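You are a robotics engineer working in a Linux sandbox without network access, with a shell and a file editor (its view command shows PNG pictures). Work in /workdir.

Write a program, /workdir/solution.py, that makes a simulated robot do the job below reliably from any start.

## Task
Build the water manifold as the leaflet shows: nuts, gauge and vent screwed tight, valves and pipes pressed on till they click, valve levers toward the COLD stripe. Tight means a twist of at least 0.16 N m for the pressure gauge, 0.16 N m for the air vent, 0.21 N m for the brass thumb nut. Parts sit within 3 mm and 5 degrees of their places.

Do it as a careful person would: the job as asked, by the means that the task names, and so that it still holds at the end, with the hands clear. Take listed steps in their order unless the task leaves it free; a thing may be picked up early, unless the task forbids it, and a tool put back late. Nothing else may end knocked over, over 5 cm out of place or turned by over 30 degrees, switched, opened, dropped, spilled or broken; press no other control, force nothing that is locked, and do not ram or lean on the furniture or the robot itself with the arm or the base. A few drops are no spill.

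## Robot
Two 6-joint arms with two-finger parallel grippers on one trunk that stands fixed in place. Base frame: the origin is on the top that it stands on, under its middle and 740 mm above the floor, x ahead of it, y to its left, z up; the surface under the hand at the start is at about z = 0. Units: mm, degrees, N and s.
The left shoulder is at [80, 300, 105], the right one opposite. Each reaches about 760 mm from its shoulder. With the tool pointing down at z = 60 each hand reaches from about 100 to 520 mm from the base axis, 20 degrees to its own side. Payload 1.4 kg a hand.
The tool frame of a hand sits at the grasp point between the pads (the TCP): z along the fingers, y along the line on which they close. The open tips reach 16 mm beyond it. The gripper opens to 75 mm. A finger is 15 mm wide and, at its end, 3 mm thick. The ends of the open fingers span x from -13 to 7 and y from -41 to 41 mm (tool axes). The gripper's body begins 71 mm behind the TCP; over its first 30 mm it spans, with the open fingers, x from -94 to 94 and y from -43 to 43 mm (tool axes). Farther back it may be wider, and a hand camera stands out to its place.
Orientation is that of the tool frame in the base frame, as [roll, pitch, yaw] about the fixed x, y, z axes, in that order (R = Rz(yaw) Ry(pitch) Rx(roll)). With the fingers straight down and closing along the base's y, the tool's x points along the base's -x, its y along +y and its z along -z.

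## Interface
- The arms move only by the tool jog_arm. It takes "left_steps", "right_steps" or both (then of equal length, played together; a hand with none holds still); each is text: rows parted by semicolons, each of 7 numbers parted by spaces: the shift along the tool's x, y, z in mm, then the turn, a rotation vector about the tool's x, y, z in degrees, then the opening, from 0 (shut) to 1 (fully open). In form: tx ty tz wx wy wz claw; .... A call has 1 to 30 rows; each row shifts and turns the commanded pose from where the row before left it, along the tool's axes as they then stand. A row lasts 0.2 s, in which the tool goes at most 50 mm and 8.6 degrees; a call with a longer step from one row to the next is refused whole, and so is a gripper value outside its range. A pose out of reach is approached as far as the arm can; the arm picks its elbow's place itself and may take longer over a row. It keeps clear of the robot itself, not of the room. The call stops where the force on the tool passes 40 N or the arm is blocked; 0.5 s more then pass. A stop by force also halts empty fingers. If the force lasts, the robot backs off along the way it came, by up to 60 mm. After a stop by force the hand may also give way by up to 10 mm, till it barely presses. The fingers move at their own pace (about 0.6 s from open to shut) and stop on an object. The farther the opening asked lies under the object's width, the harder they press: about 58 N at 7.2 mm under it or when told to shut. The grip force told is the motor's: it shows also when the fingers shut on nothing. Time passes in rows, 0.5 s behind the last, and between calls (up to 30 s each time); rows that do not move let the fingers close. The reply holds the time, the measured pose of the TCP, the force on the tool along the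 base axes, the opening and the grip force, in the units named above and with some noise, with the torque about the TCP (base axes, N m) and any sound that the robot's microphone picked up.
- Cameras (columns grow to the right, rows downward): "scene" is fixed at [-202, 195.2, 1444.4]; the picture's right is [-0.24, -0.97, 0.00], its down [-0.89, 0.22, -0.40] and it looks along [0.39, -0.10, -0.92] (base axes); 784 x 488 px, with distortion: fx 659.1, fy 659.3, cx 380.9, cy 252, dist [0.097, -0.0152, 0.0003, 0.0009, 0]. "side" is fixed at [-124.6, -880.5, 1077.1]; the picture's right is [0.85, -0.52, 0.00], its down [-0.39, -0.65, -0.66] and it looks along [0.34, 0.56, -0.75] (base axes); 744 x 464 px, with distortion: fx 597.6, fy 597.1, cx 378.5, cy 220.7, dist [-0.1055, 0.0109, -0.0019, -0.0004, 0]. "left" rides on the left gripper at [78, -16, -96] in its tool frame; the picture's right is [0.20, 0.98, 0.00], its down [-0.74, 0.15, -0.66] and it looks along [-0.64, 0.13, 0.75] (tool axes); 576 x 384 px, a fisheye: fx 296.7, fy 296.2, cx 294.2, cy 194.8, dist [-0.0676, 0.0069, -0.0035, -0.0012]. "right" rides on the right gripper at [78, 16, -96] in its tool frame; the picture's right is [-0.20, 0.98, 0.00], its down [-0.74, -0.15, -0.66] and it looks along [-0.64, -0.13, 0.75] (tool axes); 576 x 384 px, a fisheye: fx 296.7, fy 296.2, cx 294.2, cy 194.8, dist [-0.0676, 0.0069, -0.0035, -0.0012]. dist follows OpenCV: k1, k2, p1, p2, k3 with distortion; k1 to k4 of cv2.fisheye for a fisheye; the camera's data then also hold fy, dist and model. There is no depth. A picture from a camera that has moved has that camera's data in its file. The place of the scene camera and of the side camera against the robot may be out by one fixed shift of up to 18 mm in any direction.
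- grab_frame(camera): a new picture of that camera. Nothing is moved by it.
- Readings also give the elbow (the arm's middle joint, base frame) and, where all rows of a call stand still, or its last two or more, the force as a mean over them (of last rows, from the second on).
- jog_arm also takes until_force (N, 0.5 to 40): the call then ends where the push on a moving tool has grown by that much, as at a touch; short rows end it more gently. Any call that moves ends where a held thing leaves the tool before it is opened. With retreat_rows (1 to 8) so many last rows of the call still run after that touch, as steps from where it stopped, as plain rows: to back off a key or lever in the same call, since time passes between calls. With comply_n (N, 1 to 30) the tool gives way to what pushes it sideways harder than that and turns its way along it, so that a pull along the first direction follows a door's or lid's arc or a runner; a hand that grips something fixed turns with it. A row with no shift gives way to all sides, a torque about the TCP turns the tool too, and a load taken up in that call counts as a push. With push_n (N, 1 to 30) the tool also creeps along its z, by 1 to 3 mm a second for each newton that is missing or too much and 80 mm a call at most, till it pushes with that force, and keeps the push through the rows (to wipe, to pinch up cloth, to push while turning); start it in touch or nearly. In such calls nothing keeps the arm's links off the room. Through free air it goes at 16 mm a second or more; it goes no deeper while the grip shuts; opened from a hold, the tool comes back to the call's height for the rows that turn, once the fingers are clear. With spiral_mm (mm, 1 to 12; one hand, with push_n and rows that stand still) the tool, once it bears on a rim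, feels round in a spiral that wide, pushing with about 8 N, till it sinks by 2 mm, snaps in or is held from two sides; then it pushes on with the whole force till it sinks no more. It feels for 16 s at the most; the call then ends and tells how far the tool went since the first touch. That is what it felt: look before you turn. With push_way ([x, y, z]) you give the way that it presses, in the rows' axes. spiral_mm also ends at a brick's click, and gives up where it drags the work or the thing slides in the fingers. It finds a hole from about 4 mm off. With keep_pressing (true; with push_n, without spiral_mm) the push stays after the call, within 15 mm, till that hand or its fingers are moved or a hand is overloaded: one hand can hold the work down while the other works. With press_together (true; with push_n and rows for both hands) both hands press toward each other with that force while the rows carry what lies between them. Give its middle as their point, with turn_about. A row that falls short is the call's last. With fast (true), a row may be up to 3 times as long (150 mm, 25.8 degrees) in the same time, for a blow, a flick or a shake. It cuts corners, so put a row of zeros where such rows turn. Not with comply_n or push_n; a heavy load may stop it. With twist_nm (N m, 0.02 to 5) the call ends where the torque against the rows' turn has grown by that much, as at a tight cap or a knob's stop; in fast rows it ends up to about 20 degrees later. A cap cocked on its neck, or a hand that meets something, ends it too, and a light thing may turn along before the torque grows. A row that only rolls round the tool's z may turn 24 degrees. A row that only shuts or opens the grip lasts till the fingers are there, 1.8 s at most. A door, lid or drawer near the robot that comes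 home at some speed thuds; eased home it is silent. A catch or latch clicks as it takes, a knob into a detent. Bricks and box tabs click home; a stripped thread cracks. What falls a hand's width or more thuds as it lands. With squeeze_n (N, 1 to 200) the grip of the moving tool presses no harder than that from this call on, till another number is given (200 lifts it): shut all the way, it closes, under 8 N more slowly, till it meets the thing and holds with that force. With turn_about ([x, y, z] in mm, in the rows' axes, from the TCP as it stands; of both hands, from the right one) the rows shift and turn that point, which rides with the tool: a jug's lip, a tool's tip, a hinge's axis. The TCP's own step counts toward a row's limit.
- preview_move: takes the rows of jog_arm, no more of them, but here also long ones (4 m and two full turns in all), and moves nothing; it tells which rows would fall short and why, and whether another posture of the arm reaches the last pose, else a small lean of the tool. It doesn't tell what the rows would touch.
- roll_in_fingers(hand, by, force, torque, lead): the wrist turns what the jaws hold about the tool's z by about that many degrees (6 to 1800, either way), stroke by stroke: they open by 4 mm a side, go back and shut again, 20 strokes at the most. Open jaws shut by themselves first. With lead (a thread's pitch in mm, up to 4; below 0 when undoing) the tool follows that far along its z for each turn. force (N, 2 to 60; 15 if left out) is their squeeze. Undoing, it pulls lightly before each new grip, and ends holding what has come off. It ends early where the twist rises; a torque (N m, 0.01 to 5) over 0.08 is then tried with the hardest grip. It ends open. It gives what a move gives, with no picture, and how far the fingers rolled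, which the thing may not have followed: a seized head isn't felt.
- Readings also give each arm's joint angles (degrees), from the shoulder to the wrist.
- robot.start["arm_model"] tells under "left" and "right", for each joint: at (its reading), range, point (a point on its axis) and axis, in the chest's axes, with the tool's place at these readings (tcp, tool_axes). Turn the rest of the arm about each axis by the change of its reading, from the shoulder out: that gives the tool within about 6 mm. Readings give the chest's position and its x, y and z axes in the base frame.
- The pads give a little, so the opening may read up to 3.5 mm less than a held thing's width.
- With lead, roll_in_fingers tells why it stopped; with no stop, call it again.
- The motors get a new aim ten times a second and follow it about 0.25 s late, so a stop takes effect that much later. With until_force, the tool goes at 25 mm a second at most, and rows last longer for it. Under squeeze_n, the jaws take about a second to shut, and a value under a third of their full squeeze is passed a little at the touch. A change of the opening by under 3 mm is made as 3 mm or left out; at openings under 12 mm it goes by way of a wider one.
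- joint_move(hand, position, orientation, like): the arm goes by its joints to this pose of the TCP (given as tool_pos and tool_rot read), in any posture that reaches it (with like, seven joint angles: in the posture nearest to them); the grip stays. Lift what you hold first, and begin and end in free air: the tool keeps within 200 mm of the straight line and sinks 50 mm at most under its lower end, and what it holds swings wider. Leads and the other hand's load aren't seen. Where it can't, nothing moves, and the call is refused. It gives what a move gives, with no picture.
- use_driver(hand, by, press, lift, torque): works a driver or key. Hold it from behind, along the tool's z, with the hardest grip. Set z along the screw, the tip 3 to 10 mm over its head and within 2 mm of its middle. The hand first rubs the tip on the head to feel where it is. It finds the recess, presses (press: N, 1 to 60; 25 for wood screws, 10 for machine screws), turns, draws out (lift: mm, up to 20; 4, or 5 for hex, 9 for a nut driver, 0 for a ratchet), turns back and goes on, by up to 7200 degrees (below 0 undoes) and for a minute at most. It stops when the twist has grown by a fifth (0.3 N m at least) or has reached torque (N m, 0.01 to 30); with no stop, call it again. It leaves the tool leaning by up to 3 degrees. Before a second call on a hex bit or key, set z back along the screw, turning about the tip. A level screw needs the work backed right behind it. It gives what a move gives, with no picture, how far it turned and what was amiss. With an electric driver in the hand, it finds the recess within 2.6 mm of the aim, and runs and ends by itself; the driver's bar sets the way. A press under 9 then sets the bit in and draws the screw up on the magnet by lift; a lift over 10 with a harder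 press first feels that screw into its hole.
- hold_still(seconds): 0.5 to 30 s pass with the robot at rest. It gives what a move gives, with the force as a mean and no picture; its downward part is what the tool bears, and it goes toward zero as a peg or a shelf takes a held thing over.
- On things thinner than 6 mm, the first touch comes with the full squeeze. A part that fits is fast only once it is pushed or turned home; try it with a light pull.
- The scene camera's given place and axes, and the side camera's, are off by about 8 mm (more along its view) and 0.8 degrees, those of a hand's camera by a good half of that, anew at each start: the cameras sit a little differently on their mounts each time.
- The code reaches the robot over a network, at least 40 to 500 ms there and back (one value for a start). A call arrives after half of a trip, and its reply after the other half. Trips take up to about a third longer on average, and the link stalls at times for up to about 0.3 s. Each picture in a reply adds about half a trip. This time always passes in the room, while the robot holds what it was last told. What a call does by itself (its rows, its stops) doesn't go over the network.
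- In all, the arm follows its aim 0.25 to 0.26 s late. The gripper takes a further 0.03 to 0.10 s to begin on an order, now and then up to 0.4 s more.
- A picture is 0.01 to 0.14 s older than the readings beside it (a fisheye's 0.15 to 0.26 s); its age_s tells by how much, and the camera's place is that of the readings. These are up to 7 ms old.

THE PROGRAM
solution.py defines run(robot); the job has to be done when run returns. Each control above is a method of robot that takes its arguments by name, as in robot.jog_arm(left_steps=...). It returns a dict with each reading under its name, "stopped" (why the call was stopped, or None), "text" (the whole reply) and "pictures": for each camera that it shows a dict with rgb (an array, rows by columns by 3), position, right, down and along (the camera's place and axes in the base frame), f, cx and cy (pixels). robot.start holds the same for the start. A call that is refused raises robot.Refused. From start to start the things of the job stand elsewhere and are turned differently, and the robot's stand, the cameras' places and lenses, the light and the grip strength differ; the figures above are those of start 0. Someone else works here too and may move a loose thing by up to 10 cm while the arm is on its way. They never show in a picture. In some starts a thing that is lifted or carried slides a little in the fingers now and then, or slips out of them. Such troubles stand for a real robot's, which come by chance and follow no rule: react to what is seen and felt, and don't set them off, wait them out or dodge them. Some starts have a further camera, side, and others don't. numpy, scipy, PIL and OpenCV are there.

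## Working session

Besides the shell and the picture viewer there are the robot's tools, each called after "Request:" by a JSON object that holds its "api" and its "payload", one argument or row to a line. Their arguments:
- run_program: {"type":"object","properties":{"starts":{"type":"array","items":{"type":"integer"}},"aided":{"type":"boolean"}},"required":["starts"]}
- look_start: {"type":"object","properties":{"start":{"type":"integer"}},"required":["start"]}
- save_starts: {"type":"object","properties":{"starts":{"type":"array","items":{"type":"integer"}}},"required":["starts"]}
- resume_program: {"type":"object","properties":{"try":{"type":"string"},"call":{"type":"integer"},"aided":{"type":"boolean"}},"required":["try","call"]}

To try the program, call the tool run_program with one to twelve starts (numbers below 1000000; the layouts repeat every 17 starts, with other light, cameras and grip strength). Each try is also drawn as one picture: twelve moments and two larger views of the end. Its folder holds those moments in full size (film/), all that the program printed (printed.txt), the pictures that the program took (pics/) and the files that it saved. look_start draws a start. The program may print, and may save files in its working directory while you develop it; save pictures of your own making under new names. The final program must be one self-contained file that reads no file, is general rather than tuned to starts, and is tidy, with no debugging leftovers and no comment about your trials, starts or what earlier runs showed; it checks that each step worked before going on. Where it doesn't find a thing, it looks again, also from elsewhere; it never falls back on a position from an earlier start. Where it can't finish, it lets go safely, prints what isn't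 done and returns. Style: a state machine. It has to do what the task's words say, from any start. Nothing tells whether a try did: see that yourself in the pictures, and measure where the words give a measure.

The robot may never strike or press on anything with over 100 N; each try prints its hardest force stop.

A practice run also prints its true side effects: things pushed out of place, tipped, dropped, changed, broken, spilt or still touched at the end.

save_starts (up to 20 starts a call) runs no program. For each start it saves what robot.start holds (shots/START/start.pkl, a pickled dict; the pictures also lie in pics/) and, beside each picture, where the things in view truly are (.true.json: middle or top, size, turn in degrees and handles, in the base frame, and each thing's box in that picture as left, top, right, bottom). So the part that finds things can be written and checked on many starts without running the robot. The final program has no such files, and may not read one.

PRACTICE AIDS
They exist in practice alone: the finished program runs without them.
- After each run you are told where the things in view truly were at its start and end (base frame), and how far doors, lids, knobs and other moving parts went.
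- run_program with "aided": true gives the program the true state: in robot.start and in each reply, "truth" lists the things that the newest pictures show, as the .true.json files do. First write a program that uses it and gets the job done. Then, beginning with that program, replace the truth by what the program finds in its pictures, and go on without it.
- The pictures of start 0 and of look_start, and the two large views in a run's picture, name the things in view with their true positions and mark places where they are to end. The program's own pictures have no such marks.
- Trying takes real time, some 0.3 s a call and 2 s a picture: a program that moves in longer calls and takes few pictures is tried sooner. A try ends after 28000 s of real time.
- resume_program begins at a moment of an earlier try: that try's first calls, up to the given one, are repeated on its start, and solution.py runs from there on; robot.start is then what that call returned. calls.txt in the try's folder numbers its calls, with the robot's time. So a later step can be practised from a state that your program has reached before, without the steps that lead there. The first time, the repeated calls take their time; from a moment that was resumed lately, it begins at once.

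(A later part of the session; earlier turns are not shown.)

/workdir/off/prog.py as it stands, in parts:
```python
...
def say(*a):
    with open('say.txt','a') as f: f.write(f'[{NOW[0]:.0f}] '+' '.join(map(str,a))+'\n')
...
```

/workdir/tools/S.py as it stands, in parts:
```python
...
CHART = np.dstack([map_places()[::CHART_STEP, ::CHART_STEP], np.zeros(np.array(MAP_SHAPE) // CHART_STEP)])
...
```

```bash
cd /workdir && cat src/08_bench.py src/09_planning.py src/10_skills.py
```

```text
# --------------------------------------------------------------------- what is on the table

CHART_STEP = 4
CHART = np.dstack([map_places()[::CHART_STEP, ::CHART_STEP], np.zeros(np.array(MAP_SHAPE) // CHART_STEP)])
OWN_SPACE = (CHART[..., 0] < 440) & (np.abs(CHART[..., 1]) < 390)
SURE = 0.45
LOOK_NOISE = np.diag([0.8, 0.8, 0.8, 0.4, 0.4, 0.4]) ** 2


def merged(*estimates):
    """The pose and the information that several pairs of pose and information come to."""
    base = estimates[0][0]
    total = sum(information for _, information in estimates)
    pull = sum(information @ untwist(inv(base) @ T) for T, information in estimates)
    return base @ twist(np.linalg.solve(total + 1e-3 * np.eye(6), pull)), total


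@dataclass(eq=False)
class Part:
    """A loose part, and what the looks since it last moved have told about its pose.

    Where the last look had it sunk into the table, it is the arm that is off by as much.
    """
    kind: Kind
    pose: np.ndarray
    quality: float = 0.0
    hole: tuple = None
    failures: int = 0
    sunk: float = 0.0
    handled: bool = False
    information: np.ndarray = field(default_factory=lambda: np.zeros((6, 6)))

    @property
    def centre(self):
        return apply(self.pose, self.kind.middle)

    @property
    def body(self):
        return self.kind.solids, self.pose

    def askew(self, skew):
        """The pose to which fingers that come a little askew, by this rotation vector, turn the part."""
        pose = turned_about(self.centre, skew) @ self.pose
        lowest = [apply(T, self.kind.hull)[:, 2].min() for T in (self.pose, pose)]
        return shift(z=0.6 * (lowest[0] - lowest[1])) @ pose

    def move(self, pose, quality):
        self.pose, self.quality, self.sunk, self.information = pose, quality, 0.0, np.zeros((6, 6))

    def turn_by(self, symmetry):
        """Describes the same place of the part in another of its equal frames."""
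        R = np.kron(np.eye(2), symmetry[:3, :3])
        R[:3, 3:] = np.radians(np.cross(symmetry[:3, 3], symmetry[:3, :3].T).T)
        self.pose, self.information = self.pose @ symmetry, R.T @ self.information @ R

    def turn_toward(self, pose, frames):
        self.turn_by(min(frames, key=lambda S: gap(self.pose @ S, pose)[1]))

    def update(self, sighting):
        kind, pose, told = self.kind, sighting.pose, sighting.fit.information
        estimates = [(pose, told @ np.linalg.inv(np.eye(6) + LOOK_NOISE @ told) + belief(pose, 30, 15))]
        distance, angle = gap(self.pose, pose)
        if distance < 7 and angle < 14:
            estimates.append((self.pose, 0.3 * self.information))
        else:
            self.quality = 0.0
        pose, self.information = merged(*estimates)
        rest, level = kind.resting(pose)
        if level:
            pose = merged((pose, self.information), (rest, belief(rest, (1e3, 1e3, 1.5), (0.3, 0.3, 1e3))))[0]
        self.sunk = max(0.0, -apply(pose, kind.hull)[:, 2].min())
        self.pose, self.quality = shift(z=self.sunk) @ pose, max(self.quality, sighting.quality)

    def clashes_with(self, other):
        """Whether this part and another one, or a sighting, claim the same room."""
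        if CLAMP in (self.kind, other.kind) and NUT in (self.kind, other.kind):
            return False
        mine = apply(self.pose, self.kind.middle + 0.6 * (self.kind.hull - self.kind.middle))
        theirs = apply(other.pose, other.kind.middle + 0.6 * (other.kind.hull - other.kind.middle))
        return norm(mine[:, None] - theirs).min() < 5


@dataclass(frozen=True)
class Joint:
    """How a part goes onto its seat. Heights are those of its foot above the seat.

    Out of line it first touches at the height entry; within the radius play it slips on. Led to the
    height probe, it is felt to be on if it gets below the height caught. A part that is laid is
    pushed by its bias along the plate's x, so that clamps stay off the coloured bands of the bars.
    """
    way: str
    entry: float
    probe: float
    caught: float
    play: float
    torque: float = 0.0
    turns: float = 0.0
    bias: float = 0.0


@dataclass(eq=False)
class Step:
    """One part of the leaflet. It is placed once the part is on its seat, and done once it is fast."""
    panel: int
    kind: Kind
    seat: np.ndarray
    joint: Joint
    carrier: "Step" = None
    placed: bool = False
    fast: bool = False
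    done: bool = False
    failures: int = 0
    fastenings: int = 0
    turned: float = 0.0

    @property
    def rise(self):
        """How high the part still stands above its seat, by the turns that it has had."""
        return 0.0 if self.fast else 1.3 * max(self.joint.turns - self.turned / 360, 0.0)

    def solids(self):
        return [solid.placed(self.seat) for solid in self.kind.solids]


def leaflet():
    rows, ends = ((RED, BAR_Y), (BLUE, -BAR_Y)), (-SADDLE_X, SADDLE_X)
    bars = {colour: Step(2, BARS[colour], shift(0, y, 13.7), Joint("lay", 27, 11, 19.5, 2.0, bias=0.6))
            for colour, y in rows}
    clamps = [Step(3, CLAMP, shift(x, 0, 41.8), Joint("lay", 25, 11, 16.5, 1.3, bias=2.5 * np.sign(x))) for x in ends]
    nuts = [Step(4, NUT, shift(x, 0, 53.8), Joint("screw", 13, 4, 8.2, 1.3, 0.21, 5.6)) for x in ends]
    nipple = Joint("screw", 11.5, 1, 8.6, 1.8, 0.16, 3.4)
    fittings = [Step(5, kind, shift(NIPPLE_X, y, 48), nipple, bars[colour])
                for kind, (colour, y) in zip((VENT, GAUGE), rows)]
    valves = [Step(6 + (colour == BLUE), VALVES[colour], shift(x, y, 48), Joint("press", 19.5, 7, 13.5, 2.5),
                   bars[colour]) for colour, y in rows for x in STUB_XS]
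    pipes = [Step(8, PIPES[valve.kind.solids[1].colour], shift(z=35) @ valve.seat, Joint("press", 21, 8, 13.5, 1.5),
                  valve) for valve in valves]
    return [*bars.values(), *clamps, *nuts, *fittings, *valves, *pipes]


class Chart:
    """Where the table has been seen to be bare, where it is blocked, and where a look may be worthwhile."""

    def __init__(self):
        self.seen, self.wood, self.ridges = np.zeros((3, *CHART.shape[:2]))
        self.stood_on = np.zeros(CHART.shape[:2], bool)
        self.interest = 1.0 * in_workspace(CHART)

    def note(self, view, bodies, weight=1.0):
        uv = view.project(CHART)
        shows = view.inside(uv, 8) & (sample(view.mask(bodies + view.cover, 5).astype(np.uint8), uv) == 0)
        trust = weight * shows * (unit(view.eye - CHART)[..., 2] - 0.35).clip(0)
        mm = view.focal[0] / max(view.eye[2], 250)
        light = np.log(cv2.GaussianBlur(view.rgb[..., 1].astype(np.float32), (0, 0), 1.8 * mm) + 4)
        grooves = cv2.morphologyEx(light, cv2.MORPH_BLACKHAT, square(2 * round(7 * mm) + 1))
        self.seen += trust
        self.wood += trust * (view.colours(uv)[..., WOOD] > 0.5)
        self.ridges += trust * sample(cv2.GaussianBlur(np.minimum(grooves, 0.4), (0, 0), 5.5 * mm), uv)
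        self.interest *= 1 - 0.9 * shows * sight_value(view.eye, CHART)

    def mark(self, bodies):
        """Notes that what hides the table here is no wall, and forgets what has been taken for the table."""
        fresh = (grown(height_map(bodies), 20)[::CHART_STEP, ::CHART_STEP] > 0) & ~self.stood_on
        self.seen[fresh] = self.wood[fresh] = self.ridges[fresh] = 0
        self.stood_on |= fresh

    def bare(self):
        known = self.stood_on | (self.seen > 0)
        return known & (self.wood >= 0.6 * self.seen) & (self.ridges <= 0.07 * self.seen)

    def blocked(self):
        """The leaflet, the walls and any other wide stretch that is not seen to be table."""
        other = (~OWN_SPACE & ~self.stood_on & (self.wood <= 0.6 * self.seen)).astype(np.uint8)
        return cv2.morphologyEx(cv2.morphologyEx(other, cv2.MORPH_CLOSE, square(3)), cv2.MORPH_OPEN, square(7)) > 0

    def walls(self):
        """Heights of what blocks the table. They rise away from the robot, as a leaning leaflet does."""
        blocked = self.blocked()
        total = np.cumsum(blocked, 0)
        run = total - np.maximum.accumulate(np.where(blocked, 0, total), 0)
        heights = np.where(blocked, 40 + 1.7 * run * CHART_STEP * CELL, 0)
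        return np.kron(heights, np.ones((CHART_STEP, CHART_STEP))).astype(np.float32)

    def wonder(self, place, radius):
        """Makes a look round a place worthwhile."""
        self.interest = np.maximum(self.interest, np.exp(-norm(CHART[..., :2] - place[:2]) / radius))


class Bench:
    """The plate with what has been built on it, the rack and the loose parts."""

    def __init__(self):
        self.plate, self.rack, self.loose, self.steps = None, None, [], leaflet()
        self.chart, self.dropped, self.mishaps = Chart(), set(), []

    def assembly(self, without=()):
        """The solids of the plate and of all that is on it, in the plate's frame."""
        return PLATE.solids + [solid for step in self.steps if step.placed and step not in without
                               for solid in step.solids]

    def built(self, without=()):
        return [] if self.plate is None else [(self.assembly(without), self.plate)]

    def bodies(self, without=()):
        rack = [] if self.rack is None else [(RACK_WOOD, self.rack)]
        return self.built(without) + rack + [part.body for part in self.loose if part not in without]

    def heights(self, without=()):
        """The height map of all but some loose parts or a step."""
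        return np.maximum(height_map(self.bodies(without)), self.chart.walls())

    def parts(self, kind):
        return [part for part in self.loose if part.kind is kind]

    def lacking(self, kind, quality=0.0):
        """How many more parts of a kind are needed than have been seen that well."""
        return (sum(step.kind is kind and not step.placed for step in self.steps)
                - sum(part.quality >= quality for part in self.parts(kind)))

    def lose(self, part):
        self.loose.remove(part)
        self.chart.wonder(part.centre, 110)

    def drop(self, kind, place):
        self.dropped.add(kind)
        self.chart.wonder(place, 130)

    def on_plate(self, part):
        return (np.abs(apply(inv(self.plate), part.centre)[:2]) < (185, 95)).all()

    def absorb(self, view, reach):
        """Brings the known parts within reach of a view up to date, adds new ones, and returns both."""
        self.dropped = {kind for kind in self.dropped if self.lacking(kind, SURE) > 0}
        evidence = Evidence(view)
        if self.dropped or any(self.on_plate(part) and not part.hole for part in self.loose):
            evidence.explain(self.built())
        else:
            evidence.hide(view.mask(self.built(), 3))
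        seen, doubted = self.find_rack(evidence, reach), {}
        for part in sorted((part for part in self.loose if not part.hole), key=lambda part: -part.kind.radius):
            if self.on_plate(part):
                evidence.show(view.mask([part.body], 2))
            sighting = Sighting(evidence, part.kind, Fit(part.pose, None))
            if sighting.visible > 0.3 and norm(part.centre - view.eye) < reach + part.kind.radius:
                sighting = examine(evidence, part.kind, part.pose, self.bodies([part]))
                if not sighting.sure or part.kind is CLAMP and norm(sighting.centre - part.centre) > 7:
                    doubted[part] = sighting
                    continue
                part.update(sighting)
                seen.append(part)
            evidence.hide(view.mask([part.body], 3))
        others = self.built() + [part.body for part in seen]
        needed = [step.kind for step in self.steps if not step.placed]
        pipes = [kind for kind in PIPES.values() if kind in self.dropped or kind in (part.kind for part in doubted)]
        for kinds in (BARS.values(), SMALL_KINDS + pipes):
            for sighting in recognise(evidence, [kind for kind in kinds if kind in needed], others, reach):
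                seen += self.admit(sighting, doubted)
        for part, sighting in doubted.items():
            if part in self.loose and part not in seen:
                if sighting.refuted:
                    self.lose(part)
                elif sighting.clear and sighting.quality > 0.6 * part.quality:
                    part.update(sighting)
                    seen.append(part)
        self.chart.mark(self.bodies([part for part in self.loose if part.quality < SURE and not part.hole]))
        self.chart.note(view, self.bodies())
        return [part for part in seen if part in self.loose]

    def admit(self, sighting, doubted):
        """Takes in a newly recognised part, unless one that has been seen better is in its place."""
        rivals = [part for part in self.loose if part.clashes_with(sighting)]
        if any(part.quality > 1.2 * sighting.quality and not (part in doubted and doubted[part].refuted)
               for part in rivals):
            return []
        if any(step.placed and Part(step.kind, self.plate @ step.seat).clashes_with(sighting) for step in self.steps):
            return []
        part = next((part for part in rivals if part.kind is sighting.kind), Part(sighting.kind, sighting.pose))
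        self.loose = [other for other in self.loose if other not in rivals] + [part]
        before = part.pose
        part.move(sighting.pose, 0.0)
        part.update(sighting)
        if part.handled:
            part.turn_toward(before, part.kind.likenesses)
        return [part]

    def find_top(self, part):
        """Settles which side is the top of a clamp, nut or pipe, which look the same either way up.

        A clamp that is found on its edge has tipped off its nearest neighbour, with its top away from that.
        """
        top, ways = part.pose[:3, 2], [other.centre - part.centre for other in self.loose if other is not part]
        tipped = part.kind is CLAMP and not part.handled and abs(top[2]) < 0.5 and ways
        if part.kind in (CLAMP, NUT, *PIPES.values()) and (top @ min(ways, key=norm) > 0 if tipped else top[2] < -0.5):
            part.turn_by(part.kind.over)

    def find_rack(self, evidence, reach):
        """Places the rack by the pipes that are still in it, and returns these if they are seen."""
        racked = [part for part in self.loose if part.hole]
        holes = RACK_HOLES if self.rack is None else tuple(sorted(part.hole for part in racked))
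        if not holes:
            return []
        kind, view, sighting = rack_kind(holes), evidence.view, None
        others = self.built() + [part.body for part in self.loose if not part.hole]
        if self.rack is not None:
            sighting = Sighting(evidence, kind, Fit(self.rack, None))
            if sighting.visible > 0.4 and norm(self.rack[:3, 3] - view.eye) < reach + 80:
                prior = belief(self.rack, (15, 15, 2), (0.5, 0.5, 2))
                sighting = Sighting(evidence, kind, fit(view, kind.solids, self.rack, prior, others, (10, 6, 3, 2)))
            elif racked[0].quality > 0:
< truncated lines 313-478 >
        """Works out what it costs to go on from each stop, and from each grip by way of up to three stops."""
        room, places = stop_places(self.bench, self.part)
        stops = [np.zeros((0, 2, 4, 4))]
        for stop in self.kind.stops:
            yaws = np.arange(0, 1 if self.kind.round and abs(stop[0][2, 2]) > 0.99 else 360, 30)
            stops += [(shift(*place) @ turn("z", yaws))[:, None] @ np.array(stop) for place in places]
        rest, level = self.kind.resting(self.part.pose)
        if level:
            stops += [[[turned_about(self.part.centre, yaw * UP) @ rest] * 2 for yaw in range(0, 360, 30)]]
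        stops = np.concatenate(stops)
        under = tuple(index // CHART_STEP for index in cells(apply(stops[:, 0], self.kind.hull)[..., :2]))
        room = room[under].min(1)
        self.stops, cramped = stops[room > 12], 14.0 * (room[room > 12] < 22)
        toppled = np.abs(self.stops[:, 0] - self.stops[:, 1]).max((1, 2)) > 0.01
        puts = {hand: self.grip_costs(hand, self.stops[:, 0]).min(1) for hand in self.hands}
        takes = {hand: puts[hand].copy() for hand in self.hands}
        for hand in self.hands:
            takes[hand][toppled] = self.grip_costs(hand, self.stops[toppled, 1]).min(1) + 10
        for _ in range(3):
            self.stop_values = STOP_COST + cramped + np.min(
                [(takes[hand] + self.onward[hand]).min(1) for hand in self.hands], 0)
            self.onward = {hand: np.minimum(self.finish[hand],
                                            (puts[hand] + self.stop_values[:, None]).min(0, initial=NEVER))
                           for hand in self.hands}

    def pick(self, busy):
        """The hand, the skew, the symmetry and the grip to take the part with, or None."""
        for skews in (SKEWS[:1], SKEWS[:len(SKEWS) if self.kind in SMALL_KINDS else 1]):
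            poses = np.array([self.part.askew(skew) for skew in skews])
            here = np.array([self.grip_costs(hand, poses, draw_of(self.part)) + 2 * (hand is not busy)
                             + norm(skews * [2, 2, 1])[:, None, None] for hand in self.hands])
            if here.min() < NEVER and self.stops is None and self.totals(here).min() > 2 * STOP_COST:
                self.add_stops()
            totals = self.totals(here)
            if totals.min() < NEVER:
                k, skew, symmetry, grip = np.unravel_index(totals.argmin(), totals.shape)
                return self.hands[k], skews[skew], self.kind.symmetries[symmetry], grip
        return None

    def totals(self, here):
        return here + np.array([self.onward[hand] for hand in self.hands])[:, None, None]

    def put(self, hand, grasp, width, seat_allowed=True):
        """Where to take the held part: a stop, or None for its seat, and the symmetry to do that in."""
        hold, symmetries = (inv(grasp) @ shift(z=-GRIP_SLACK))[None], self.kind.symmetries
        direct = self.seat_costs(hand, hold, width)[:, 0] + (0 if seat_allowed else NEVER)
        if direct.min() > 1.6 * STOP_COST and self.stops is None:
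            self.add_stops()
        if self.stops is not None and len(self.stops):
            costs = (self.costs(hand, self.stops[:, 0], hold, width)[..., 0]
                     + np.minimum(self.stop_values, NEVER / 2)[:, None])
            if costs.min() < min(direct.min(), NEVER):
                stop, symmetry = np.unravel_index(costs.argmin(), costs.shape)
                return self.stops[stop], symmetries[symmetry]
        if direct.min() >= NEVER:
            raise Setback(f"there is no place to put the {self.kind.name}")
        return None, symmetries[direct.argmin()]


def draw_of(part):
    """How far a part has to be drawn straight up before it is free."""
    return 38.0 if part.hole else 8.0


# ------------------------------------------------------------------- moving, looking, gripping

SLIDES = np.array([twist([x, 0, z, 0, angle, 0])
                   for x, z, angle in grid(range(-9, 10, 3), range(-6, 16, 3), range(-24, 25, 6))])


@dataclass
class Hold:
    """A part between the fingers of a hand, with its pose in the tool's frame and how well it shows.

    Until it has been seen there, it may also sit in one of the poses maybe.
    """
    hand: Hand
    part: Part
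    grasp: np.ndarray
    width: float
    score: float = 1.0
    span: float = 0.0
    maybe: tuple = ()

    @property
    def pose(self):
        return self.hand.tool @ self.grasp

    @property
    def empty(self):
        return self.hand.width < 0.5 * self.width

    def tool_for(self, pose):
        return pose @ inv(self.grasp)


class Crew:
    """Both hands at the bench. Only one is busy at a time, while the other waits high up."""

    def __init__(self, robot):
        self.robot, self.bench = robot, Bench()
        self.hands = [Hand(robot, name) for name in SIDE]
        self.busy, self.hold, self.floor = self.hands[0], None, 130.0
        self.chance, self.plate_confirmed = np.random.default_rng(0), False

    def other(self, hand):
        return self.hands[hand is self.hands[0]]

    def terrain(self, hand, without=()):
        return Terrain(self.bench.heights(without), hand.arm, self.floor)

    def load(self, hand):
        return apply(self.hold.grasp, self.hold.part.kind.hull) if self.hold and self.hold.hand is hand else None

    def go(self, hand, q, opening=None):
        """Takes an arm to a posture by a free way, where its fingers are to have the given opening."""
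        if q is not PARKED:
            self.park(self.other(hand))
            self.busy = hand
        terrain, load = self.terrain(hand), self.load(hand)
        if opening is not None and (terrain.admits(hand.q[None], opening, NEAR)[0] or opening < hand.opening):
            hand.opening = opening
        width = round(hand.width) if load is not None else hand.opening
        path = find_path(terrain, hand.q, q, width, load)
        if path is None:
            raise Setback(f"the {hand.name} arm has no free way")
        hand.follow(path, lambda postures: terrain.admits(postures, width, ROOMY, load))
        if opening is not None and hand.opening != opening:
            hand.set_opening(opening)

    def park(self, hand):
        if np.abs(hand.q - PARKED).max() > 8:
            self.go(hand, PARKED)

    def go_above(self, hand, tool, opening=None):
        """Goes to just short of a pose that is to be reached with a run-up. Empty fingers open fully if they can."""
        q = hand.joints_for(tool, -1.0) - DOWNWARD * FRICTION_LEAD * RUN_UP[0]
        q = np.clip(q, LIMITS[:, 0] + 1.5, LIMITS[:, 1] - 1.5)
        if opening is not None and self.terrain(hand).admits(q[None], FULL_OPENING, NEAR)[0]:
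            opening = FULL_OPENING
        self.go(hand, q, opening)

    def go_and_face(self, hands, target, distances, steepness, bearing=None):
        """Points the camera of the first of these hands that can at a target, and returns that hand."""
        heights = self.bench.heights()
        for distance, hand in itertools.product(distances, hands):
            q, steep = viewpoints(hand.arm, target, distance)
            load, terrain = self.load(hand), Terrain(heights, hand.arm, self.floor)
            ok = terrain.admits(q, FULL_OPENING, WIDE, load) & (hand.arm.room(q) > 4) & (steep < 62)
            if ok.any():
                q, eyes = q[ok], (hand.arm.frames(q[ok])[-1] @ hand.mount)[:, :3, 3]
                sight = target + unit(eyes - target)[:, None] * np.arange(40, 160, 10)[:, None]
                cost = (8 * np.abs(steep[ok] - steepness) + 0.1 * travel_cost(q, hand.q)
                        + 400 * (heights[cells(sight[..., :2])] > sight[..., 2]).any(1)
                        + 120 * ~terrain.admits(q, FULL_OPENING, ROOMY, load))
                if bearing is not None:
                    cost += 4 * np.abs(wrap(heading(target - eyes) - heading(target - shoulder(hand.side)) - bearing))
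                for posture in q[np.argsort(cost)][:12:4]:
                    if find_path(terrain, hand.q, posture, FULL_OPENING, load) is not None:
                        self.go(hand, posture, FULL_OPENING if load is None else None)
                        return hand
        return None

    def go_exploring(self):
        """Takes a camera to where it sees most of what is of interest. Returns its hand, if there is any such."""
        chart, heights, best = self.bench.chart, self.bench.heights(), (1.2, None, None)
        interest = cv2.blur(chart.interest * (heights[::CHART_STEP, ::CHART_STEP] < 170), (4, 4))[::4, ::4]
        points, weights = CHART[::4, ::4][interest > 0.04], interest[interest > 0.04] ** 1.5
        for hand in self.hands if len(points) else ():
            q = np.vstack([self.chance.uniform([-110, -40, 30, 0, 30, -115], [110, 50, 140, 86, 150, 115], (2500, 6)),
                           viewpoints(hand.arm, points[weights.argmax()], 300)[0][::3]])
            q = q[Terrain(heights, hand.arm, self.floor).admits(q, FULL_OPENING, ROOMY)][-900:]
            if len(q):
                gains = hand.coverage(q, points) @ weights
                gains /= 1 + travel_cost(q, hand.q) / 3000 + 0.5 * (hand is not self.busy)
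                best = max(best, (gains.max(), hand, q[gains.argmax()]), key=lambda option: option[0])
        _, hand, q = best
        if hand is not None:
            chart.interest *= 1 - 0.5 * np.vstack([hand.coverage(q[None], row) for row in CHART])
            self.go(hand, q, FULL_OPENING)
        return hand

    def overview(self, picture):
        """The view of the fixed camera, in which the robot is left out."""
        view = View(picture, given_pose(picture), wood_tone([picture["rgb"]]))
        view.cover = [(STAND, np.eye(4))] + [body for hand in self.hands for body in arm_bodies(hand.side, hand.q)]
        return view

    def view_of(self, hand, picture, q, slack):
        view = hand.view_of(picture, q, slack)
        view.cover += [(STAND, np.eye(4)), *arm_bodies(-hand.side, PARKED)]
        return view

    def look(self, hand):
        """A new view from a hand's camera, in which a part that the hand holds has been found anew."""
        view = self.view_of(hand, hand.picture(), hand.q, hand.slack)
        if self.load(hand) is not None:
            self.feel(view)
            view.cover.append((self.hold.part.kind.solids, self.hold.pose))
        return view

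    def feel(self, view):
        """Measures how the held part sits between the fingers, where it may have slid."""
        hold, kind, tool = self.hold, self.hold.part.kind, self.hold.hand.tool
        if hold.empty:
            raise Setback(f"the {kind.name} has slipped out")
        others = self.bench.bodies()

        def fitted(pose):
            lever = np.eye(6)
            lever[:3, 3:] = np.radians(np.cross(np.eye(3), apply(inv(pose), tool[:3, 3])).T)
            prior = lever.T @ belief(pose, (2.0, 0.6, 2.0), (1.5, 2.0, 1.5 if kind.radius > 50 else 3.0), tool) @ lever
            return fit(view, kind.solids, pose, prior, others, (12, 7, 4, 2, 2))

        found = max((fitted(tool @ grasp) for grasp in (hold.grasp, *hold.maybe)), key=lambda each: each.score)
        if found.score < min(hold.score - 0.08, 0.55):
            poses = tool @ SLIDES @ hold.grasp
            votes = Evidence(view).weigh(kind, poses)[0][:, 0]
            slid = max((fitted(pose) for pose in poses[np.argsort(-votes)[:9:3]]), key=lambda each: each.score)
            found = slid if slid.score > found.score + 0.08 else found
        hold.grasp, hold.score, hold.maybe = inv(tool) @ found.pose, found.score, ()

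    def take(self, hand, part, skew, grip, terrain):
        """From just above a part, goes down, shuts the fingers on it and lifts it."""
        kind, width = part.kind, part.kind.widths[grip]
        planned = part.askew(skew) @ kind.grips[grip]
        tool, above = shift(z=-part.sunk) @ planned, hovering(hand.arm, planned, top_of(kind, part.pose))
        hand.opening = widest_opening(terrain, planned, width)
        hand.settle(above, 2.0, 2)
        blocked = hand.glide(tool) or hand.tool[2, 3] - tool[2, 3] > 5
        off = untwist(inv(hand.tool) @ tool) * [1, 0, 1, 0, 1, 0]
        if not blocked:
            hand.set_opening(0)
        if blocked or not -5 < hand.width - width < 4 + 3 * skew.any():
            part.quality = 0.0
            self.withdraw(hand, widest_opening(terrain, planned, max(width, hand.width * (not blocked))), above)
            raise Setback(f"the fingers did not get hold of the {kind.name}")
        self.bench.loose.remove(part)
        self.hold = Hold(hand, part, twist(off) @ inv(kind.grips[grip]), hand.width)
        self.hold.maybe = (twist(off) @ inv(planned) @ part.pose,) if skew.any() else ()
        hand.carry(kind.weight, apply(self.hold.grasp, kind.middle))
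        clear = lifted(tool, draw_of(part)) if part.hole else above
        part.hole, part.handled = None, True
        if hand.glide(clear, 12, rest=True):
            raise Setback(f"the {kind.name} does not come up")

    def withdraw(self, hand, opening, above):
        """Opens the fingers gently and lifts them clear."""
        hand.relax()
        hand.set_opening(opening)
        hand.carry(0.0, np.zeros(3))
        hand.glide(above, 10, rest=True)

    def release(self, without=()):
        """Lets go of the held part where it is."""
        hand, kind, width, pose = self.hold.hand, self.hold.part.kind, self.hold.width, self.hold.pose
        self.hold = None
        opening = widest_opening(self.terrain(hand, without), lifted(hand.tool, GRIP_SLACK), width)
        self.withdraw(hand, opening, hovering(hand.arm, hand.tool, top_of(kind, pose)))

    def let_go(self):
        """Lowers a part that is still held onto whatever is under it, and opens the fingers."""
        if self.hold is not None:
            hand, points = self.hold.hand, apply(self.hold.pose, self.hold.part.kind.hull)
            fall = (points[:, 2] - self.bench.heights()[cells(points[:, :2])]).min()
            with contextlib.suppress(Setback):
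                hand.glide(shift(z=-max(fall, 0)) @ hand.tool, 10)
            self.release()

    def set_down(self, pose, rest):
        """Takes the held part to a pose on the table, after a look that the place is free, and lets go."""
        hold, hand, part = self.hold, self.hold.hand, self.hold.part
        self.go_above(hand, leaned(hand.arm, lifted(hold.tool_for(pose), 12)))
        self.bench.absorb(self.look(hand), 260)
        if grown(self.bench.heights(), 8)[cells(apply(pose, part.kind.hull)[:, :2])].max() > 1:
            raise Setback(f"the place for the {part.kind.name} is not free")
        hand.settle(lifted(hold.tool_for(pose), 7), 3.0, 1)
        hand.glide(lifted(hold.tool_for(pose), -1.5), 4)
        stays = np.allclose(pose, rest)
        part.move(shift(*(hold.pose - pose)[:2, 3]) @ rest, SURE if stays else 0.0)
        self.bench.loose.append(part)
        self.release([part])
```

```bash
cd /workdir && cat > tools/brief.sh <<'E'
#!/bin/bash
# brief.sh RUN_start : condensed log
grep -v -E "feel |seat \[|Setback in state|^\[[0-9]+\] RECOVER|Not done|SEARCH|CARRY|CHECK|CALIBRATE|RISE|CHART|cpu [0-9]+$|! \['screw_down" runs/$1/say.txt | sed -E 's/; the commanded pose is now the measured one//; s/stopped in row ([0-9]+) \((left|right) hand\): the torque grew.*/TW\1/; s/plate \[[^]]*\] -?[0-9.]+$//; s/ +/ /g' | cut -c1-${2:-150}
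E
chmod +x tools/brief.sh; tools/brief.sh 015_start74 | awk 'NR>2'
```

```text
[115] stock red valve [169, 127, 15] 0.61, blue valve [473, -75, 11] 0.52, red bar [449, 356, 28] 0.65, red valve [284, -231, 12] 0.58, blue valve [15
[115] INSPECT 0:red bar ([448.8, 356.5, 28.0], 0.65)
[119] PICK 0:red bar ([449.0, 356.7, 28.7], 0.77)
[119] route left grip 3 tilt 0 finish 1 onward 1
[133] #18 took q0.77 [449.7, 357.9, 29.0] width 25.9 F [0.6, -0.5, -5.9]
[133] ENTER 0:red bar 
[147] peck [-0.3, -0.3, 20.0] tilt 0 F [1.5, -0.5, 1.1]
[153] peck [0.1, -0.5, 18.2] tilt 0 F [1.3, -0.8, 1.6]
[154] laid False [0.2, 0.0, 15.0]
[164] peck [2.8, 0.4, 24.6] tilt 2 F [3.1, -5.8, 9.8]
[172] peck [-0.3, 2.6, 10.0] tilt 0 F [-0.3, 1.3, -3.0]
[174] laid True [0.2, -0.1, 1.7]
[178] placed? fit 0.75 n374 share 0.34 vis 0.70 [-0.3, -0.1, 0.9, 0.1, 0.1, -0.1] turned 0 fast True
[178] truth red banded manifold bar [9.0, 37.0, 41.0] 0 0 [14.0, 68.0] 
[178] INSPECT 1:blue bar ([396.8, 413.1, 29.1], 0.68)
[183] PICK 1:blue bar ([396.6, 413.7, 28.5], 0.77)
[183] route left grip 3 tilt 0 finish 0 onward 0
[196] #23 took q0.77 [396.8, 414.0, 29.1] width 25.9 F [-0.5, -0.2, -5.9]
[196] ENTER 1:blue bar 
[210] peck [-0.7, -0.2, 11.2] tilt 0 F [0.8, 0.0, -2.8]
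[211] laid True [0.1, 0.7, 0.7]
[216] placed? fit 0.73 n371 share 0.45 vis 0.70 [-0.1, 0.1, 0.6, 0.2, 0.1, 0.0] turned 0 fast True
[216] truth blue banded manifold bar [9.0, -37.0, 41.0] 0 0 [14.0, 68.0] 
[216] PICK 2:clamp ([310.3, 578.9, 22.6], 0.72)
[216] route left grip 5 tilt 5 finish 1 onward 1
[234] #27 took q0.85 [310.5, 578.0, 23.2] width 21.1 F [-0.5, -0.6, -1.9]
[234] ENTER 2:clamp 
[246] peck [0.2, 0.6, 10.9] tilt 11 F [0.0, -0.2, 1.3]
[247] laid True [0.6, 0.3, -0.0]
[251] placed? fit 0.55 n105 share 0.83 vis 1.00 [-0.5, 0.3, 0.3, 0.1, -0.1, -0.3] turned 0 fast True
[251] truth clamp bar [-128.0, 1.0, 48.0] -180 0 [42.0, 54.0] 
[251] PICK 3:clamp ([454.4, 471.9, 16.5], 0.48)
[251] route left grip 48 tilt 14 finish 999 onward 85
[257] PICK 3:clamp ([465.9, 473.5, 7.9], 0.86)
[257] route left grip 6 tilt 20 finish 2 onward 2
[268] #32 took q0.86 [464.5, 473.2, 8.0] width 21.1 F [1.0, -0.1, -1.8]
[268] ENTER 3:clamp 
[280] peck [-1.1, 0.0, 14.1] tilt 20 F [1.2, -1.3, 1.1]
[281] laid True [-0.3, 0.2, 2.3]
[286] placed? fit 0.74 n114 share 0.82 vis 1.00 [0.0, -0.2, 0.2, -0.2, -0.0, 0.2] turned 0 fast True
[286] truth clamp bar [128.0, -1.0, 48.0] -180 0 [42.0, 54.0] 
[286] PICK 5:nut ([378.3, 608.0, 14.4], 0.86)
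[286] INSPECT 5:nut ([378.3, 608.0, 14.4], 0.86)
[295] ## Setback the nut is not made out 
[295] INSPECT 5:nut ([378.3, 608.0, 14.4], 0.86)
[298] PICK 5:nut ([378.4, 613.9, 7.5], 0.79)
[298] route left grip 5 tilt 0 finish 5 onward 5
[309] #38 took q0.79 [378.6, 614.5, 7.3] width 25.2 F [-0.2, 0.3, -3.1]
[309] stop at [180.0, -30.0, 0.0]
[325] PICK 5:nut ([179.3, -29.0, 7.0], 0.45)
[325] route right grip 5 tilt 0 finish 1 onward 1
[342] #41 took q0.85 [176.9, -28.9, 7.3] width 26.4 F [0.0, -0.1, -2.2]
[342] ENTER 5:nut 
[357] peck [-0.3, 0.7, 7.0] tilt 1 F [0.6, 0.1, 3.6]
[364] stroke lag 1.3 off [-0.5, -0.5, -1.0] w 25.9 turned 0 M 0.05 {} 
[365] screwed on 205.0 [-1.0, -1.3, 6.7]
[369] placed? fit 0.70 n56 share 0.86 vis 1.00 [-0.3, 0.0, 0.2, 0.0, 0.0, -0.3] turned 205 fast False
[369] truth brass thumb nut [128.0, 0.0, 68.0] -59 0 [61.0, 75.0] 
[369] FASTEN 5:nut 
[369] strokes right tilt 0 span 205.0
[391] stroke lag 0.8 off [-0.7, 0.7, -0.5] w 26.6 turned 205 M 0.05 {'twist_nm': 0.21} 
[406] stroke lag 1.4 off [0.3, -0.6, -3.1] w 25.2 turned 409 M 0.05 {'twist_nm': 0.21} 
[419] stroke lag 1.1 off [-0.1, -0.2, -3.7] w 26.9 turned 613 M 0.06 {'twist_nm': 0.21} 
[433] stroke lag 1.1 off [0.5, -0.6, -3.3] w 25.2 turned 817 M 0.05 {'twist_nm': 0.21} 
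[446] stroke lag 1.0 off [0.2, -0.0, -3.4] w 26.9 turned 1021 M 0.08 {'twist_nm': 0.21} 
[460] stroke lag 1.0 off [-0.5, 0.1, -3.4] w 25.2 turned 1225 M 0.07 {'twist_nm': 0.21} 
[475] stroke lag 0.8 off [0.1, 0.1, -3.1] w 26.9 turned 1429 M 0.06 {'twist_nm': 0.21} 
[488] stroke lag 1.0 off [0.0, 0.3, -2.4] w 25.2 turned 1633 M 0.05 {'twist_nm': 0.21} 
[502] stroke lag 1.1 off [0.1, 0.1, -2.3] w 26.9 turned 1837 M 0.06 {'twist_nm': 0.21} 
[511] stroke lag 156.6 off [2.0, -0.4, -2.0] w 25.2 turned 2041 M -0.05 {'twist_nm': 0.21} TW9
[523] stroke lag 2.3 off [-0.2, 0.7, -2.0] w 25.2 turned 2089 M 0.08 {'twist_nm': 0.294} 
[529] stroke lag 164.1 off [2.9, -1.9, -2.3] w 25.2 turned 2143 M -0.14 {'twist_nm': 0.21} TW8
[534] stroke lag 57.3 off [0.4, 1.5, -2.2] w 25.2 turned 2184 M 0.02 {'twist_nm': 0.294} TW2
[541] stroke lag 44.4 off [0.7, 1.2, -1.8] w 25.2 turned 2184 M 0.04 {'twist_nm': 0.294} TW9
[546] placed? fit 0.69 n61 share 0.93 vis 1.00 [-0.3, -0.1, -0.2, 0.0, 0.0, -0.1] turned 2195 fast True
[546] truth brass thumb nut [128.0, -1.0, 61.0] 128 0 [54.0, 68.0] 
[546] PICK 7:gauge ([529.7, -200.7, 17.6], 0.51)
[546] route right grip 12 tilt 0 finish 2 onward 2
[558] INSPECT 7:gauge ([529.7, -200.7, 17.6], 0.51)
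[562] ## Setback the gauge is not made out 
[562] INSPECT 7:gauge ([529.7, -200.7, 17.6], 0.51)
[575] ## Setback the gauge is not made out 
[575] INSPECT 7:gauge ([529.7, -200.7, 17.6], 0.51)
[588] ## Setback the gauge is not made out 
[588] PICK 6:vent ([479.0, -271.9, 24.9], 0.79)
[588] route right grip 53 [0.0, 0.0, -12.0] tilt 17 finish 999 onward 55
[596] PICK 6:vent ([478.0, -273.7, 23.4], 0.81)
[596] route right grip 53 [0.0, 0.0, -12.0] tilt 2 finish 999 onward 55
[609] #52 took q0.82 [478.2, -273.6, 23.8] width 55.7 F [-2.7, -1.4, -2.5]
[609] stop at [284.0, -335.8, 15.0]
[624] PICK 6:vent ([269.0, -359.8, 15.0], 0.45)
[624] route right grip 24 tilt 30 finish 59 onward 34
[641] #55 took q0.87 [256.3, -352.2, 16.1] width 28.8 F [-0.2, -0.2, -2.5]
[641] stop at [254.2, -436.0, 15.0]
[654] PICK 6:vent ([230.5, -450.8, 15.0], 0.45)
[654] route right grip 23 tilt 35 finish 54 onward 33
[666] #58 took q0.87 [227.3, -448.8, 16.9] width 28.3 F [0.2, 0.0, -3.3]
[666] stop at [90.0, 100.0, 0.0]
[690] PICK 6:vent ([87.7, 100.9, 27.2], 0.45)
[690] route left grip 14 tilt 10 finish 12 onward 12
[713] #61 took q0.75 [85.4, 104.2, 28.0] width 28.8 F [0.0, -0.7, -2.6]
[713] ENTER 6:vent 
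[726] peck [-1.2, -0.7, 6.8] tilt 9 F [4.8, -4.3, 8.8]
[732] stroke lag 0.6 off [0.5, 1.6, 2.0] w 28.8 turned 0 M 0.05 {} 
[733] screwed on 145.0 [0.7, 2.1, 6.4]
[738] placed? fit 0.69 n88 share 0.85 vis 1.00 [-0.2, -0.1, 1.7, -0.1, -0.3, 0.0] turned 145 fast False
[738] truth air vent [85.0, 37.0, 80.0] 107 0 [53.0, 108.0] 
[738] FASTEN 6:vent 
[738] strokes left tilt 5 span 205.0
[764] stroke lag 0.9 off [0.7, 0.8, -0.7] w 28.8 turned 145 M 0.04 {'twist_nm': 0.16} 
[779] stroke lag 0.7 off [0.2, 0.8, -5.7] w 28.6 turned 349 M 0.03 {'twist_nm': 0.16} 
[795] stroke lag 0.4 off [0.9, 0.0, -4.7] w 28.3 turned 553 M 0.01 {'twist_nm': 0.16} 
[811] stroke lag 0.7 off [0.1, -0.8, -5.4] w 28.6 turned 758 M 0.08 {'twist_nm': 0.16} 
[822] stroke lag 98.6 off [-0.8, -2.2, -3.6] w 28.8 turned 962 M -0.17 {'twist_nm': 0.16} TW17
[828] stroke lag 52.3 off [1.1, -0.5, -2.1] w 28.8 turned 1069 M -0.11 {'twist_nm': 0.22399999999999998} TW5
[832] stroke lag 53.5 off [1.4, -0.1, -3.0] w 28.8 turned 1072 M -0.2 {'twist_nm': 0.22399999999999998} TW4
[837] STRIP TEST
[837] strokes left tilt 5 span 205.0
[845] stroke lag 55.9 off [1.9, -0.4, 0.6] w 28.8 turned 1620 M -0.11 {'twist_nm': 0.12} TW3
[850] stroke lag 53.4 off [1.3, -0.5, -1.0] w 28.8 turned 1620 M -0.18 {'twist_nm': 0.3} TW4
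[854] stroke lag 54.8 off [1.4, -0.1, -3.9] w 28.8 turned 1623 M -0.12 {'twist_nm': 0.4} TW4
[858] stroke lag 54.8 off [1.3, -0.5, -3.8] w 28.8 turned 1624 M -0.24 {'twist_nm': 0.55} TW5
[867] stroke lag 4.9 off [1.4, -1.4, -3.6] w 28.1 turned 1625 M 0.62 {} 
[877] stroke lag 4.8 off [1.1, -0.5, -3.4] w 28.3 turned 1676 M 0.61 {} 
[886] stroke lag 4.8 off [1.5, -0.6, -3.1] w 28.3 turned 1727 M 0.67 {} 
[896] stroke lag 5.0 off [1.5, -0.7, -2.7] w 28.3 turned 1779 M 0.76 {} 
[901] placed? fit 0.73 n120 share 0.68 vis 1.00 [0.1, -0.3, 1.1, 0.1, -0.2, 0.3] turned 1075 fast True
[901] truth air vent [85.0, 37.0, 76.0] -110 0 [48.0, 103.0] 
[901] PICK 7:gauge ([529.2, -201.1, 17.5], 0.78)
[901] route right grip 12 tilt 0 finish 2 onward 2
[910] INSPECT 7:gauge ([529.2, -201.1, 17.5], 0.78)
[913] ## Setback the gauge is not made out 
[913] INSPECT 7:gauge ([529.2, -201.1, 17.5], 0.78)
[926] PICK 7:gauge ([529.4, -202.3, 17.9], 0.78)
[926] route right grip 12 tilt 0 finish 2 onward 2
[948] #71 took q0.78 [529.4, -202.3, 17.9] width 38.9 F [5.4, 0.2, 0.8]
[948] ENTER 7:gauge 
[966] peck [-4.4, 0.2, 11.1] tilt 1 F [-0.1, 2.9, 9.0]
[974] peck [0.1, 0.5, 5.7] tilt 1 F [1.7, 2.9, 7.1]
[981] stroke lag 1.4 off [-0.8, -0.7, 0.8] w 38.9 turned 0 M 0.08 {} 
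[983] screwed on 205.0 [-1.3, -1.7, 5.6]
[987] FINISH 7:gauge 
[992] END cpu 56 MB 204 pics 73
```

```bash
cd /workdir && cat > tools/brief.sh <<'E'
#!/bin/bash
# brief.sh RUN_start : condensed log
grep -v -E "feel |seat \[|Setback in state|^\[[0-9]+\] RECOVER|Not done|SEARCH|CARRY|CHECK|CALIBRATE|RISE|CHART|cpu [0-9]+$|! \['screw_down|ENTER|FASTEN|  stock|stroke lag [0-2]\.[0-9] off \[-?[0-2]\.[0-9], -?[0-2]\.[0-9]" runs/$1/say.txt | sed -E 's/; the commanded pose is now the measured one//; s/stopped in row ([0-9]+) \((left|right) hand\): the torque grew.*/TW\1/; s/plate \[[^]]*\] -?[0-9.]+$//; s/ +/ /g; s/([0-9])\.[0-9]([],])/\1\2/g; s/, /,/g; s/.twist_nm.: //; s/9999+8//' | cut -c1-${2:-130}
E
tools/brief.sh 015_start73 | awk 'NR>12' | grep -v -E "peck|laid|placed"; echo ------; tools/brief.sh 015_start76 | awk 'NR>12'| grep -v -E "peck|laid|placed"
```

```text
[271] #39 took q0.70 [398,405,28] width 25.8 F [-0,-0,-6]
[287] truth blue banded manifold bar [8,-36,41] 0 0 [14,68] 
[287] PICK 3:clamp ([101,527,6],0.56)
[287] route left grip 3 tilt 10 finish 3 onward 3
[302] #43 took q0.84 [101,527,8] width 21.1 F [0,0,-1]
[330] truth clamp bar [128,-0,48] 0 0 [42,54] 
[330] PICK 2:clamp ([547,470,11],0.64)
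[330] route left grip 6 tilt 16 finish 2 onward 2
[344] #47 took q0.74 [549,471,10] width 21.1 F [-3,-1,-1]
[357] truth clamp bar [-128,0,48] 0 0 [42,54] 
[357] PICK 5:nut ([209,296,7],0.79)
[357] route left grip 7 tilt 10 finish 13 onward 13
[370] #51 took q0.84 [208,296,7] width 26.9 F [-0,0,-1]
[384] screwed on 130.0 [-0,-1,6]
[388] truth brass thumb nut [128,-0,68] -34 0 [61,75] 
[388] strokes left tilt 10 span 150.0
[448] stroke lag 120.9 off [-6,-4,-6] w 25.3 turned 877 M -0.11 {0.21} TW8
[511] stroke lag 118.5 off [-5,-3,-5] w 26.9 turned 1703 M -0.09 {0.21} TW8
[543] stroke lag 118.5 off [-5,-5,-4] w 26.2 turned 2088 M 0.04 {0.21} TW8
[550] stroke lag 23.4 off [-1,-3,-3] w 27.0 turned 2120 M 0.11 {0.294} TW19
[567] stroke lag 115.4 off [-3,-4,4] w 25.0 turned 2208 M -0.24 {0.21} TW7
[573] stroke lag 45.0 off [-0,-4,2] w 26.0 turned 2243 M -0.06 {0.294} TW10
[577] stroke lag 51.9 off [-1,-4,1] w 25.2 turned 2254 M -0.13 {0.294} TW5
[580] truth brass thumb nut [128,-0,61] 73 0 [54,68] 
[580] PICK 7:gauge ([555,-159,17],0.55)
[580] route right grip 15 tilt 15 finish 15 onward 15
[597] #57 took q0.58 [554,-160,18] width 38.2 F [0,-1,-1]
[616] screwed on 180.0 [-0,-3,4]
[620] truth pressure gauge [83,-37,70] -29 0 [53,88] 
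[620] strokes left tilt 0 span 205.0
[665] stroke lag 40.2 off [-1,-2,-3] w 38.9 turned 585 M 0.03 {0.223} TW9
[675] stroke lag 3.0 off [-0,-0,-4] w 38.2 turned 601 M -0.07 {0.223} TW29
[698] stroke lag 3.0 off [-0,-0,-5] w 38.6 turned 708 M -0.07 {0.16} TW29
[708] stroke lag 12.0 off [-0,-1,-3] w 38.9 turned 910 M -0.02 {0.223} TW24
[713] stroke lag 41.7 off [-0,-2,-4] w 37.9 turned 954 M -0.07 {0.223} TW10
[717] truth pressure gauge [83,-37,66] -98 0 [49,84] 
[717] PICK 6:vent ([515,-289,16],0.71)
[717] route right grip 54 tilt 2 finish 999 onward 56
[735] ## Setback the fingers did not get hold of the vent 
[735] INSPECT 6:vent ([512,-290,16],0.0)
[740] PICK 6:vent ([513,-289,15],0.81)
[740] route right grip 49 tilt 18 finish 999 onward 58
[759] ## Setback the fingers did not get hold of the vent 
[759] INSPECT 6:vent ([511,-290,15],0.0)
[764] PICK 6:vent ([515,-299,16],0.84)
[764] route right grip 48 tilt 0 finish 999 onward 57
[780] #67 took q0.84 [514,-300,15] width 28.6 F [-3,0,-1]
[780] stop at [115,-86,15]
[796] PICK 6:vent ([130,-97,15],0.45)
[796] route right grip 24 tilt 30 finish 59 onward 34
[807] PICK 6:vent ([115,-104,18],0.8)
[807] route right grip 24 tilt 38 finish 59 onward 34
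[820] #71 took q0.82 [115,-104,18] width 28.9 F [0,-0,-2]
[820] stop at [180,160,0]
[835] PICK 6:vent ([169,164,27],0.45)
[835] route left grip 14 tilt 10 finish 12 onward 12
[852] #74 took q0.69 [164,166,27] width 28.4 F [0,-0,-2]
[882] screwed on 140.0 [-0,1,5]
[885] truth air vent [82,37,80] 26 0 [53,108] 
[885] strokes left tilt 10 span 180.0
[962] stroke lag 154.6 off [-0,-2,-7] w 28.4 turned 1036 M -0.19 {0.16} TW6
[966] stroke lag 53.6 off [0,-2,0] w 28.6 turned 1061 M -0.19 {0.223} TW4
[969] stroke lag 53.2 off [0,-2,-0] w 28.6 turned 1063 M -0.1 {0.223} TW4
[973] FINISH 6:vent 
[977] END cpu 83 MB 201 pics 78
------
[181] truth blue banded manifold bar [7,-37,41] 0 0 [14,68] 
[181] INSPECT 0:red bar ([293,245,27],0.68)
[184] PICK 0:red bar ([291,245,27],0.68)
[184] route left grip 10 tilt 0 finish 0 onward 0
[197] #29 took q0.68 [291,245,27] width 25.9 F [1,1,-6]
[216] truth red banded manifold bar [7,37,41] 0 0 [14,68] 
[216] PICK 3:clamp ([396,488,15],0.7)
[216] route left grip 4 tilt 7 finish 1 onward 1
[228] #35 took q0.62 [399,499,6] width 21.1 F [-1,0,-3]
[249] truth clamp bar [128,0,48] -180 0 [42,54] 
[249] PICK 2:clamp ([452,412,12],0.96)
[249] route left grip 57 tilt 0 finish 999 onward 85
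[261] #39 took q0.96 [451,412,12] width 11.1 F [3,0,-0]
[261] stop at [380,-50,8]
[274] INSPECT 2:clamp ([380,-49,5],0.0)
[282] PICK 2:clamp ([380,-58,12],0.7)
[282] route right grip 52 tilt 9 finish 999 onward 82
[289] PICK 2:clamp ([377,-59,6],0.97)
[289] route right grip 4 tilt 0 finish 0 onward 0
[299] ## Setback the fingers did not get hold of the clamp 
[299] INSPECT 2:clamp ([376,-59,10],0.0)
[307] PICK 2:clamp ([473,-55,6],0.66)
[307] route right grip 5 tilt 10 finish 1 onward 1
[321] #46 took q0.80 [472,-56,9] width 21.3 F [-3,-4,-2]
[333] truth clamp bar [-129,-0,48] 0 0 [42,54] 
[333] PICK 5:nut ([117,396,6],0.66)
[333] route left grip 4 tilt 5 finish 6 onward 6
[341] ! ['go_above','go','follow'] stops so far: 1 | stopped in row 18 (left hand): the arm was blocked (arm near the robot's body
[341] ## Setback the left arm did not get there: stopped in row 18 (left hand): the arm was blocked (arm near the robot's body) 
[341] INSPECT 5:nut ([117,396,6],0.66)
[341] ## Setback the left arm would meet the robot 
[341] PICK 5:nut ([481,406,7],0.91)
[341] route left grip 5 tilt 0 finish 1 onward 1
[355] #50 took q0.91 [481,406,7] width 25.4 F [-1,0,-2]
[374] screwed on 205.0 [-0,0,5]
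[377] truth brass thumb nut [127,-0,68] 165 0 [61,75] 
[377] strokes left tilt 0 span 205.0
[524] stroke lag 67.2 off [-0,-0,-1] w 25.1 turned 2039 M -0.03 {0.21} TW21
[531] stroke lag 44.0 off [-0,-2,1] w 25.1 turned 2177 M -0.08 {0.294} TW9
[536] stroke lag 43.1 off [-0,-3,1] w 25.1 turned 2189 M -0.01 {0.294} TW9
[539] STRIP TEST
[539] strokes left tilt 0 span 205.0
[548] stroke lag 43.8 off [0,-0,-1] w 25.1 turned 2412 M -0.04 {0.12} TW9
[553] stroke lag 42.3 off [0,-1,0] w 25.1 turned 2424 M -0.09 {0.3} TW10
[560] stroke lag 35.4 off [-0,-1,0] w 25.1 turned 2438 M -0.21 {0.4} TW14
[569] stroke lag 20.1 off [-1,-0,0] w 25.1 turned 2458 M -0.03 {0.55} TW22
[578] stroke lag 4.6 off [-6,-2,0] w 25.1 turned 2494 M 0.58 {} 
[587] stroke lag 3.5 off [-6,-1,-0] w 25.1 turned 2546 M 0.27 {} 
[596] stroke lag 3.9 off [-6,-1,-0] w 25.1 turned 2598 M 0.36 {} 
[600] truth brass thumb nut [128,-0,61] -47 0 [54,68] 
[600] PICK 7:gauge ([545,-367,17],0.64)
[600] route right grip 12 tilt 0 finish 6 onward 6
[609] anchor False
[609] ## Setback the right arm did not get there: it fell short 
[609] INSPECT 7:gauge ([545,-367,17],0.64)
[611] ## Setback the gauge is not made out 
[611] INSPECT 7:gauge ([545,-367,17],0.64)
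[622] ## Setback the gauge is not made out 
[622] PICK 6:vent ([335,-429,15],0.66)
[622] route right grip 28 tilt 0 finish 999 onward 41
[636] #59 took q0.80 [334,-429,15] width 28.9 F [-0,-0,-2]
[636] stop at [65,-594,15]
[648] PICK 6:vent ([90,-580,15],0.45)
[648] route right grip 23 tilt 35 finish 999 onward 22
[665] #62 took q0.76 [91,-582,15] width 28.4 F [0,-0,-2]
[665] stop at [320,150,0]
[667] ! ['go_above','go','follow'] stops so far: 1 | stopped in row 5 (right hand): the held thing left the tool
[667] ## Setback the right arm did not get there: stopped in row 5 (right hand): the held thing left the tool 
[668] ! ['_run_module_as_main','_run_code','recover'] heard: thud | stops so far: 1
[944] INSPECT 6:vent ([545,-366,17],0.63)
[947] ## Setback the gauge is not made out 
[952] INSPECT 6:vent ([545,-366,17],0.63)
[962] FINISH 6:vent 
[966] END cpu 89 MB 206 pics 123
```

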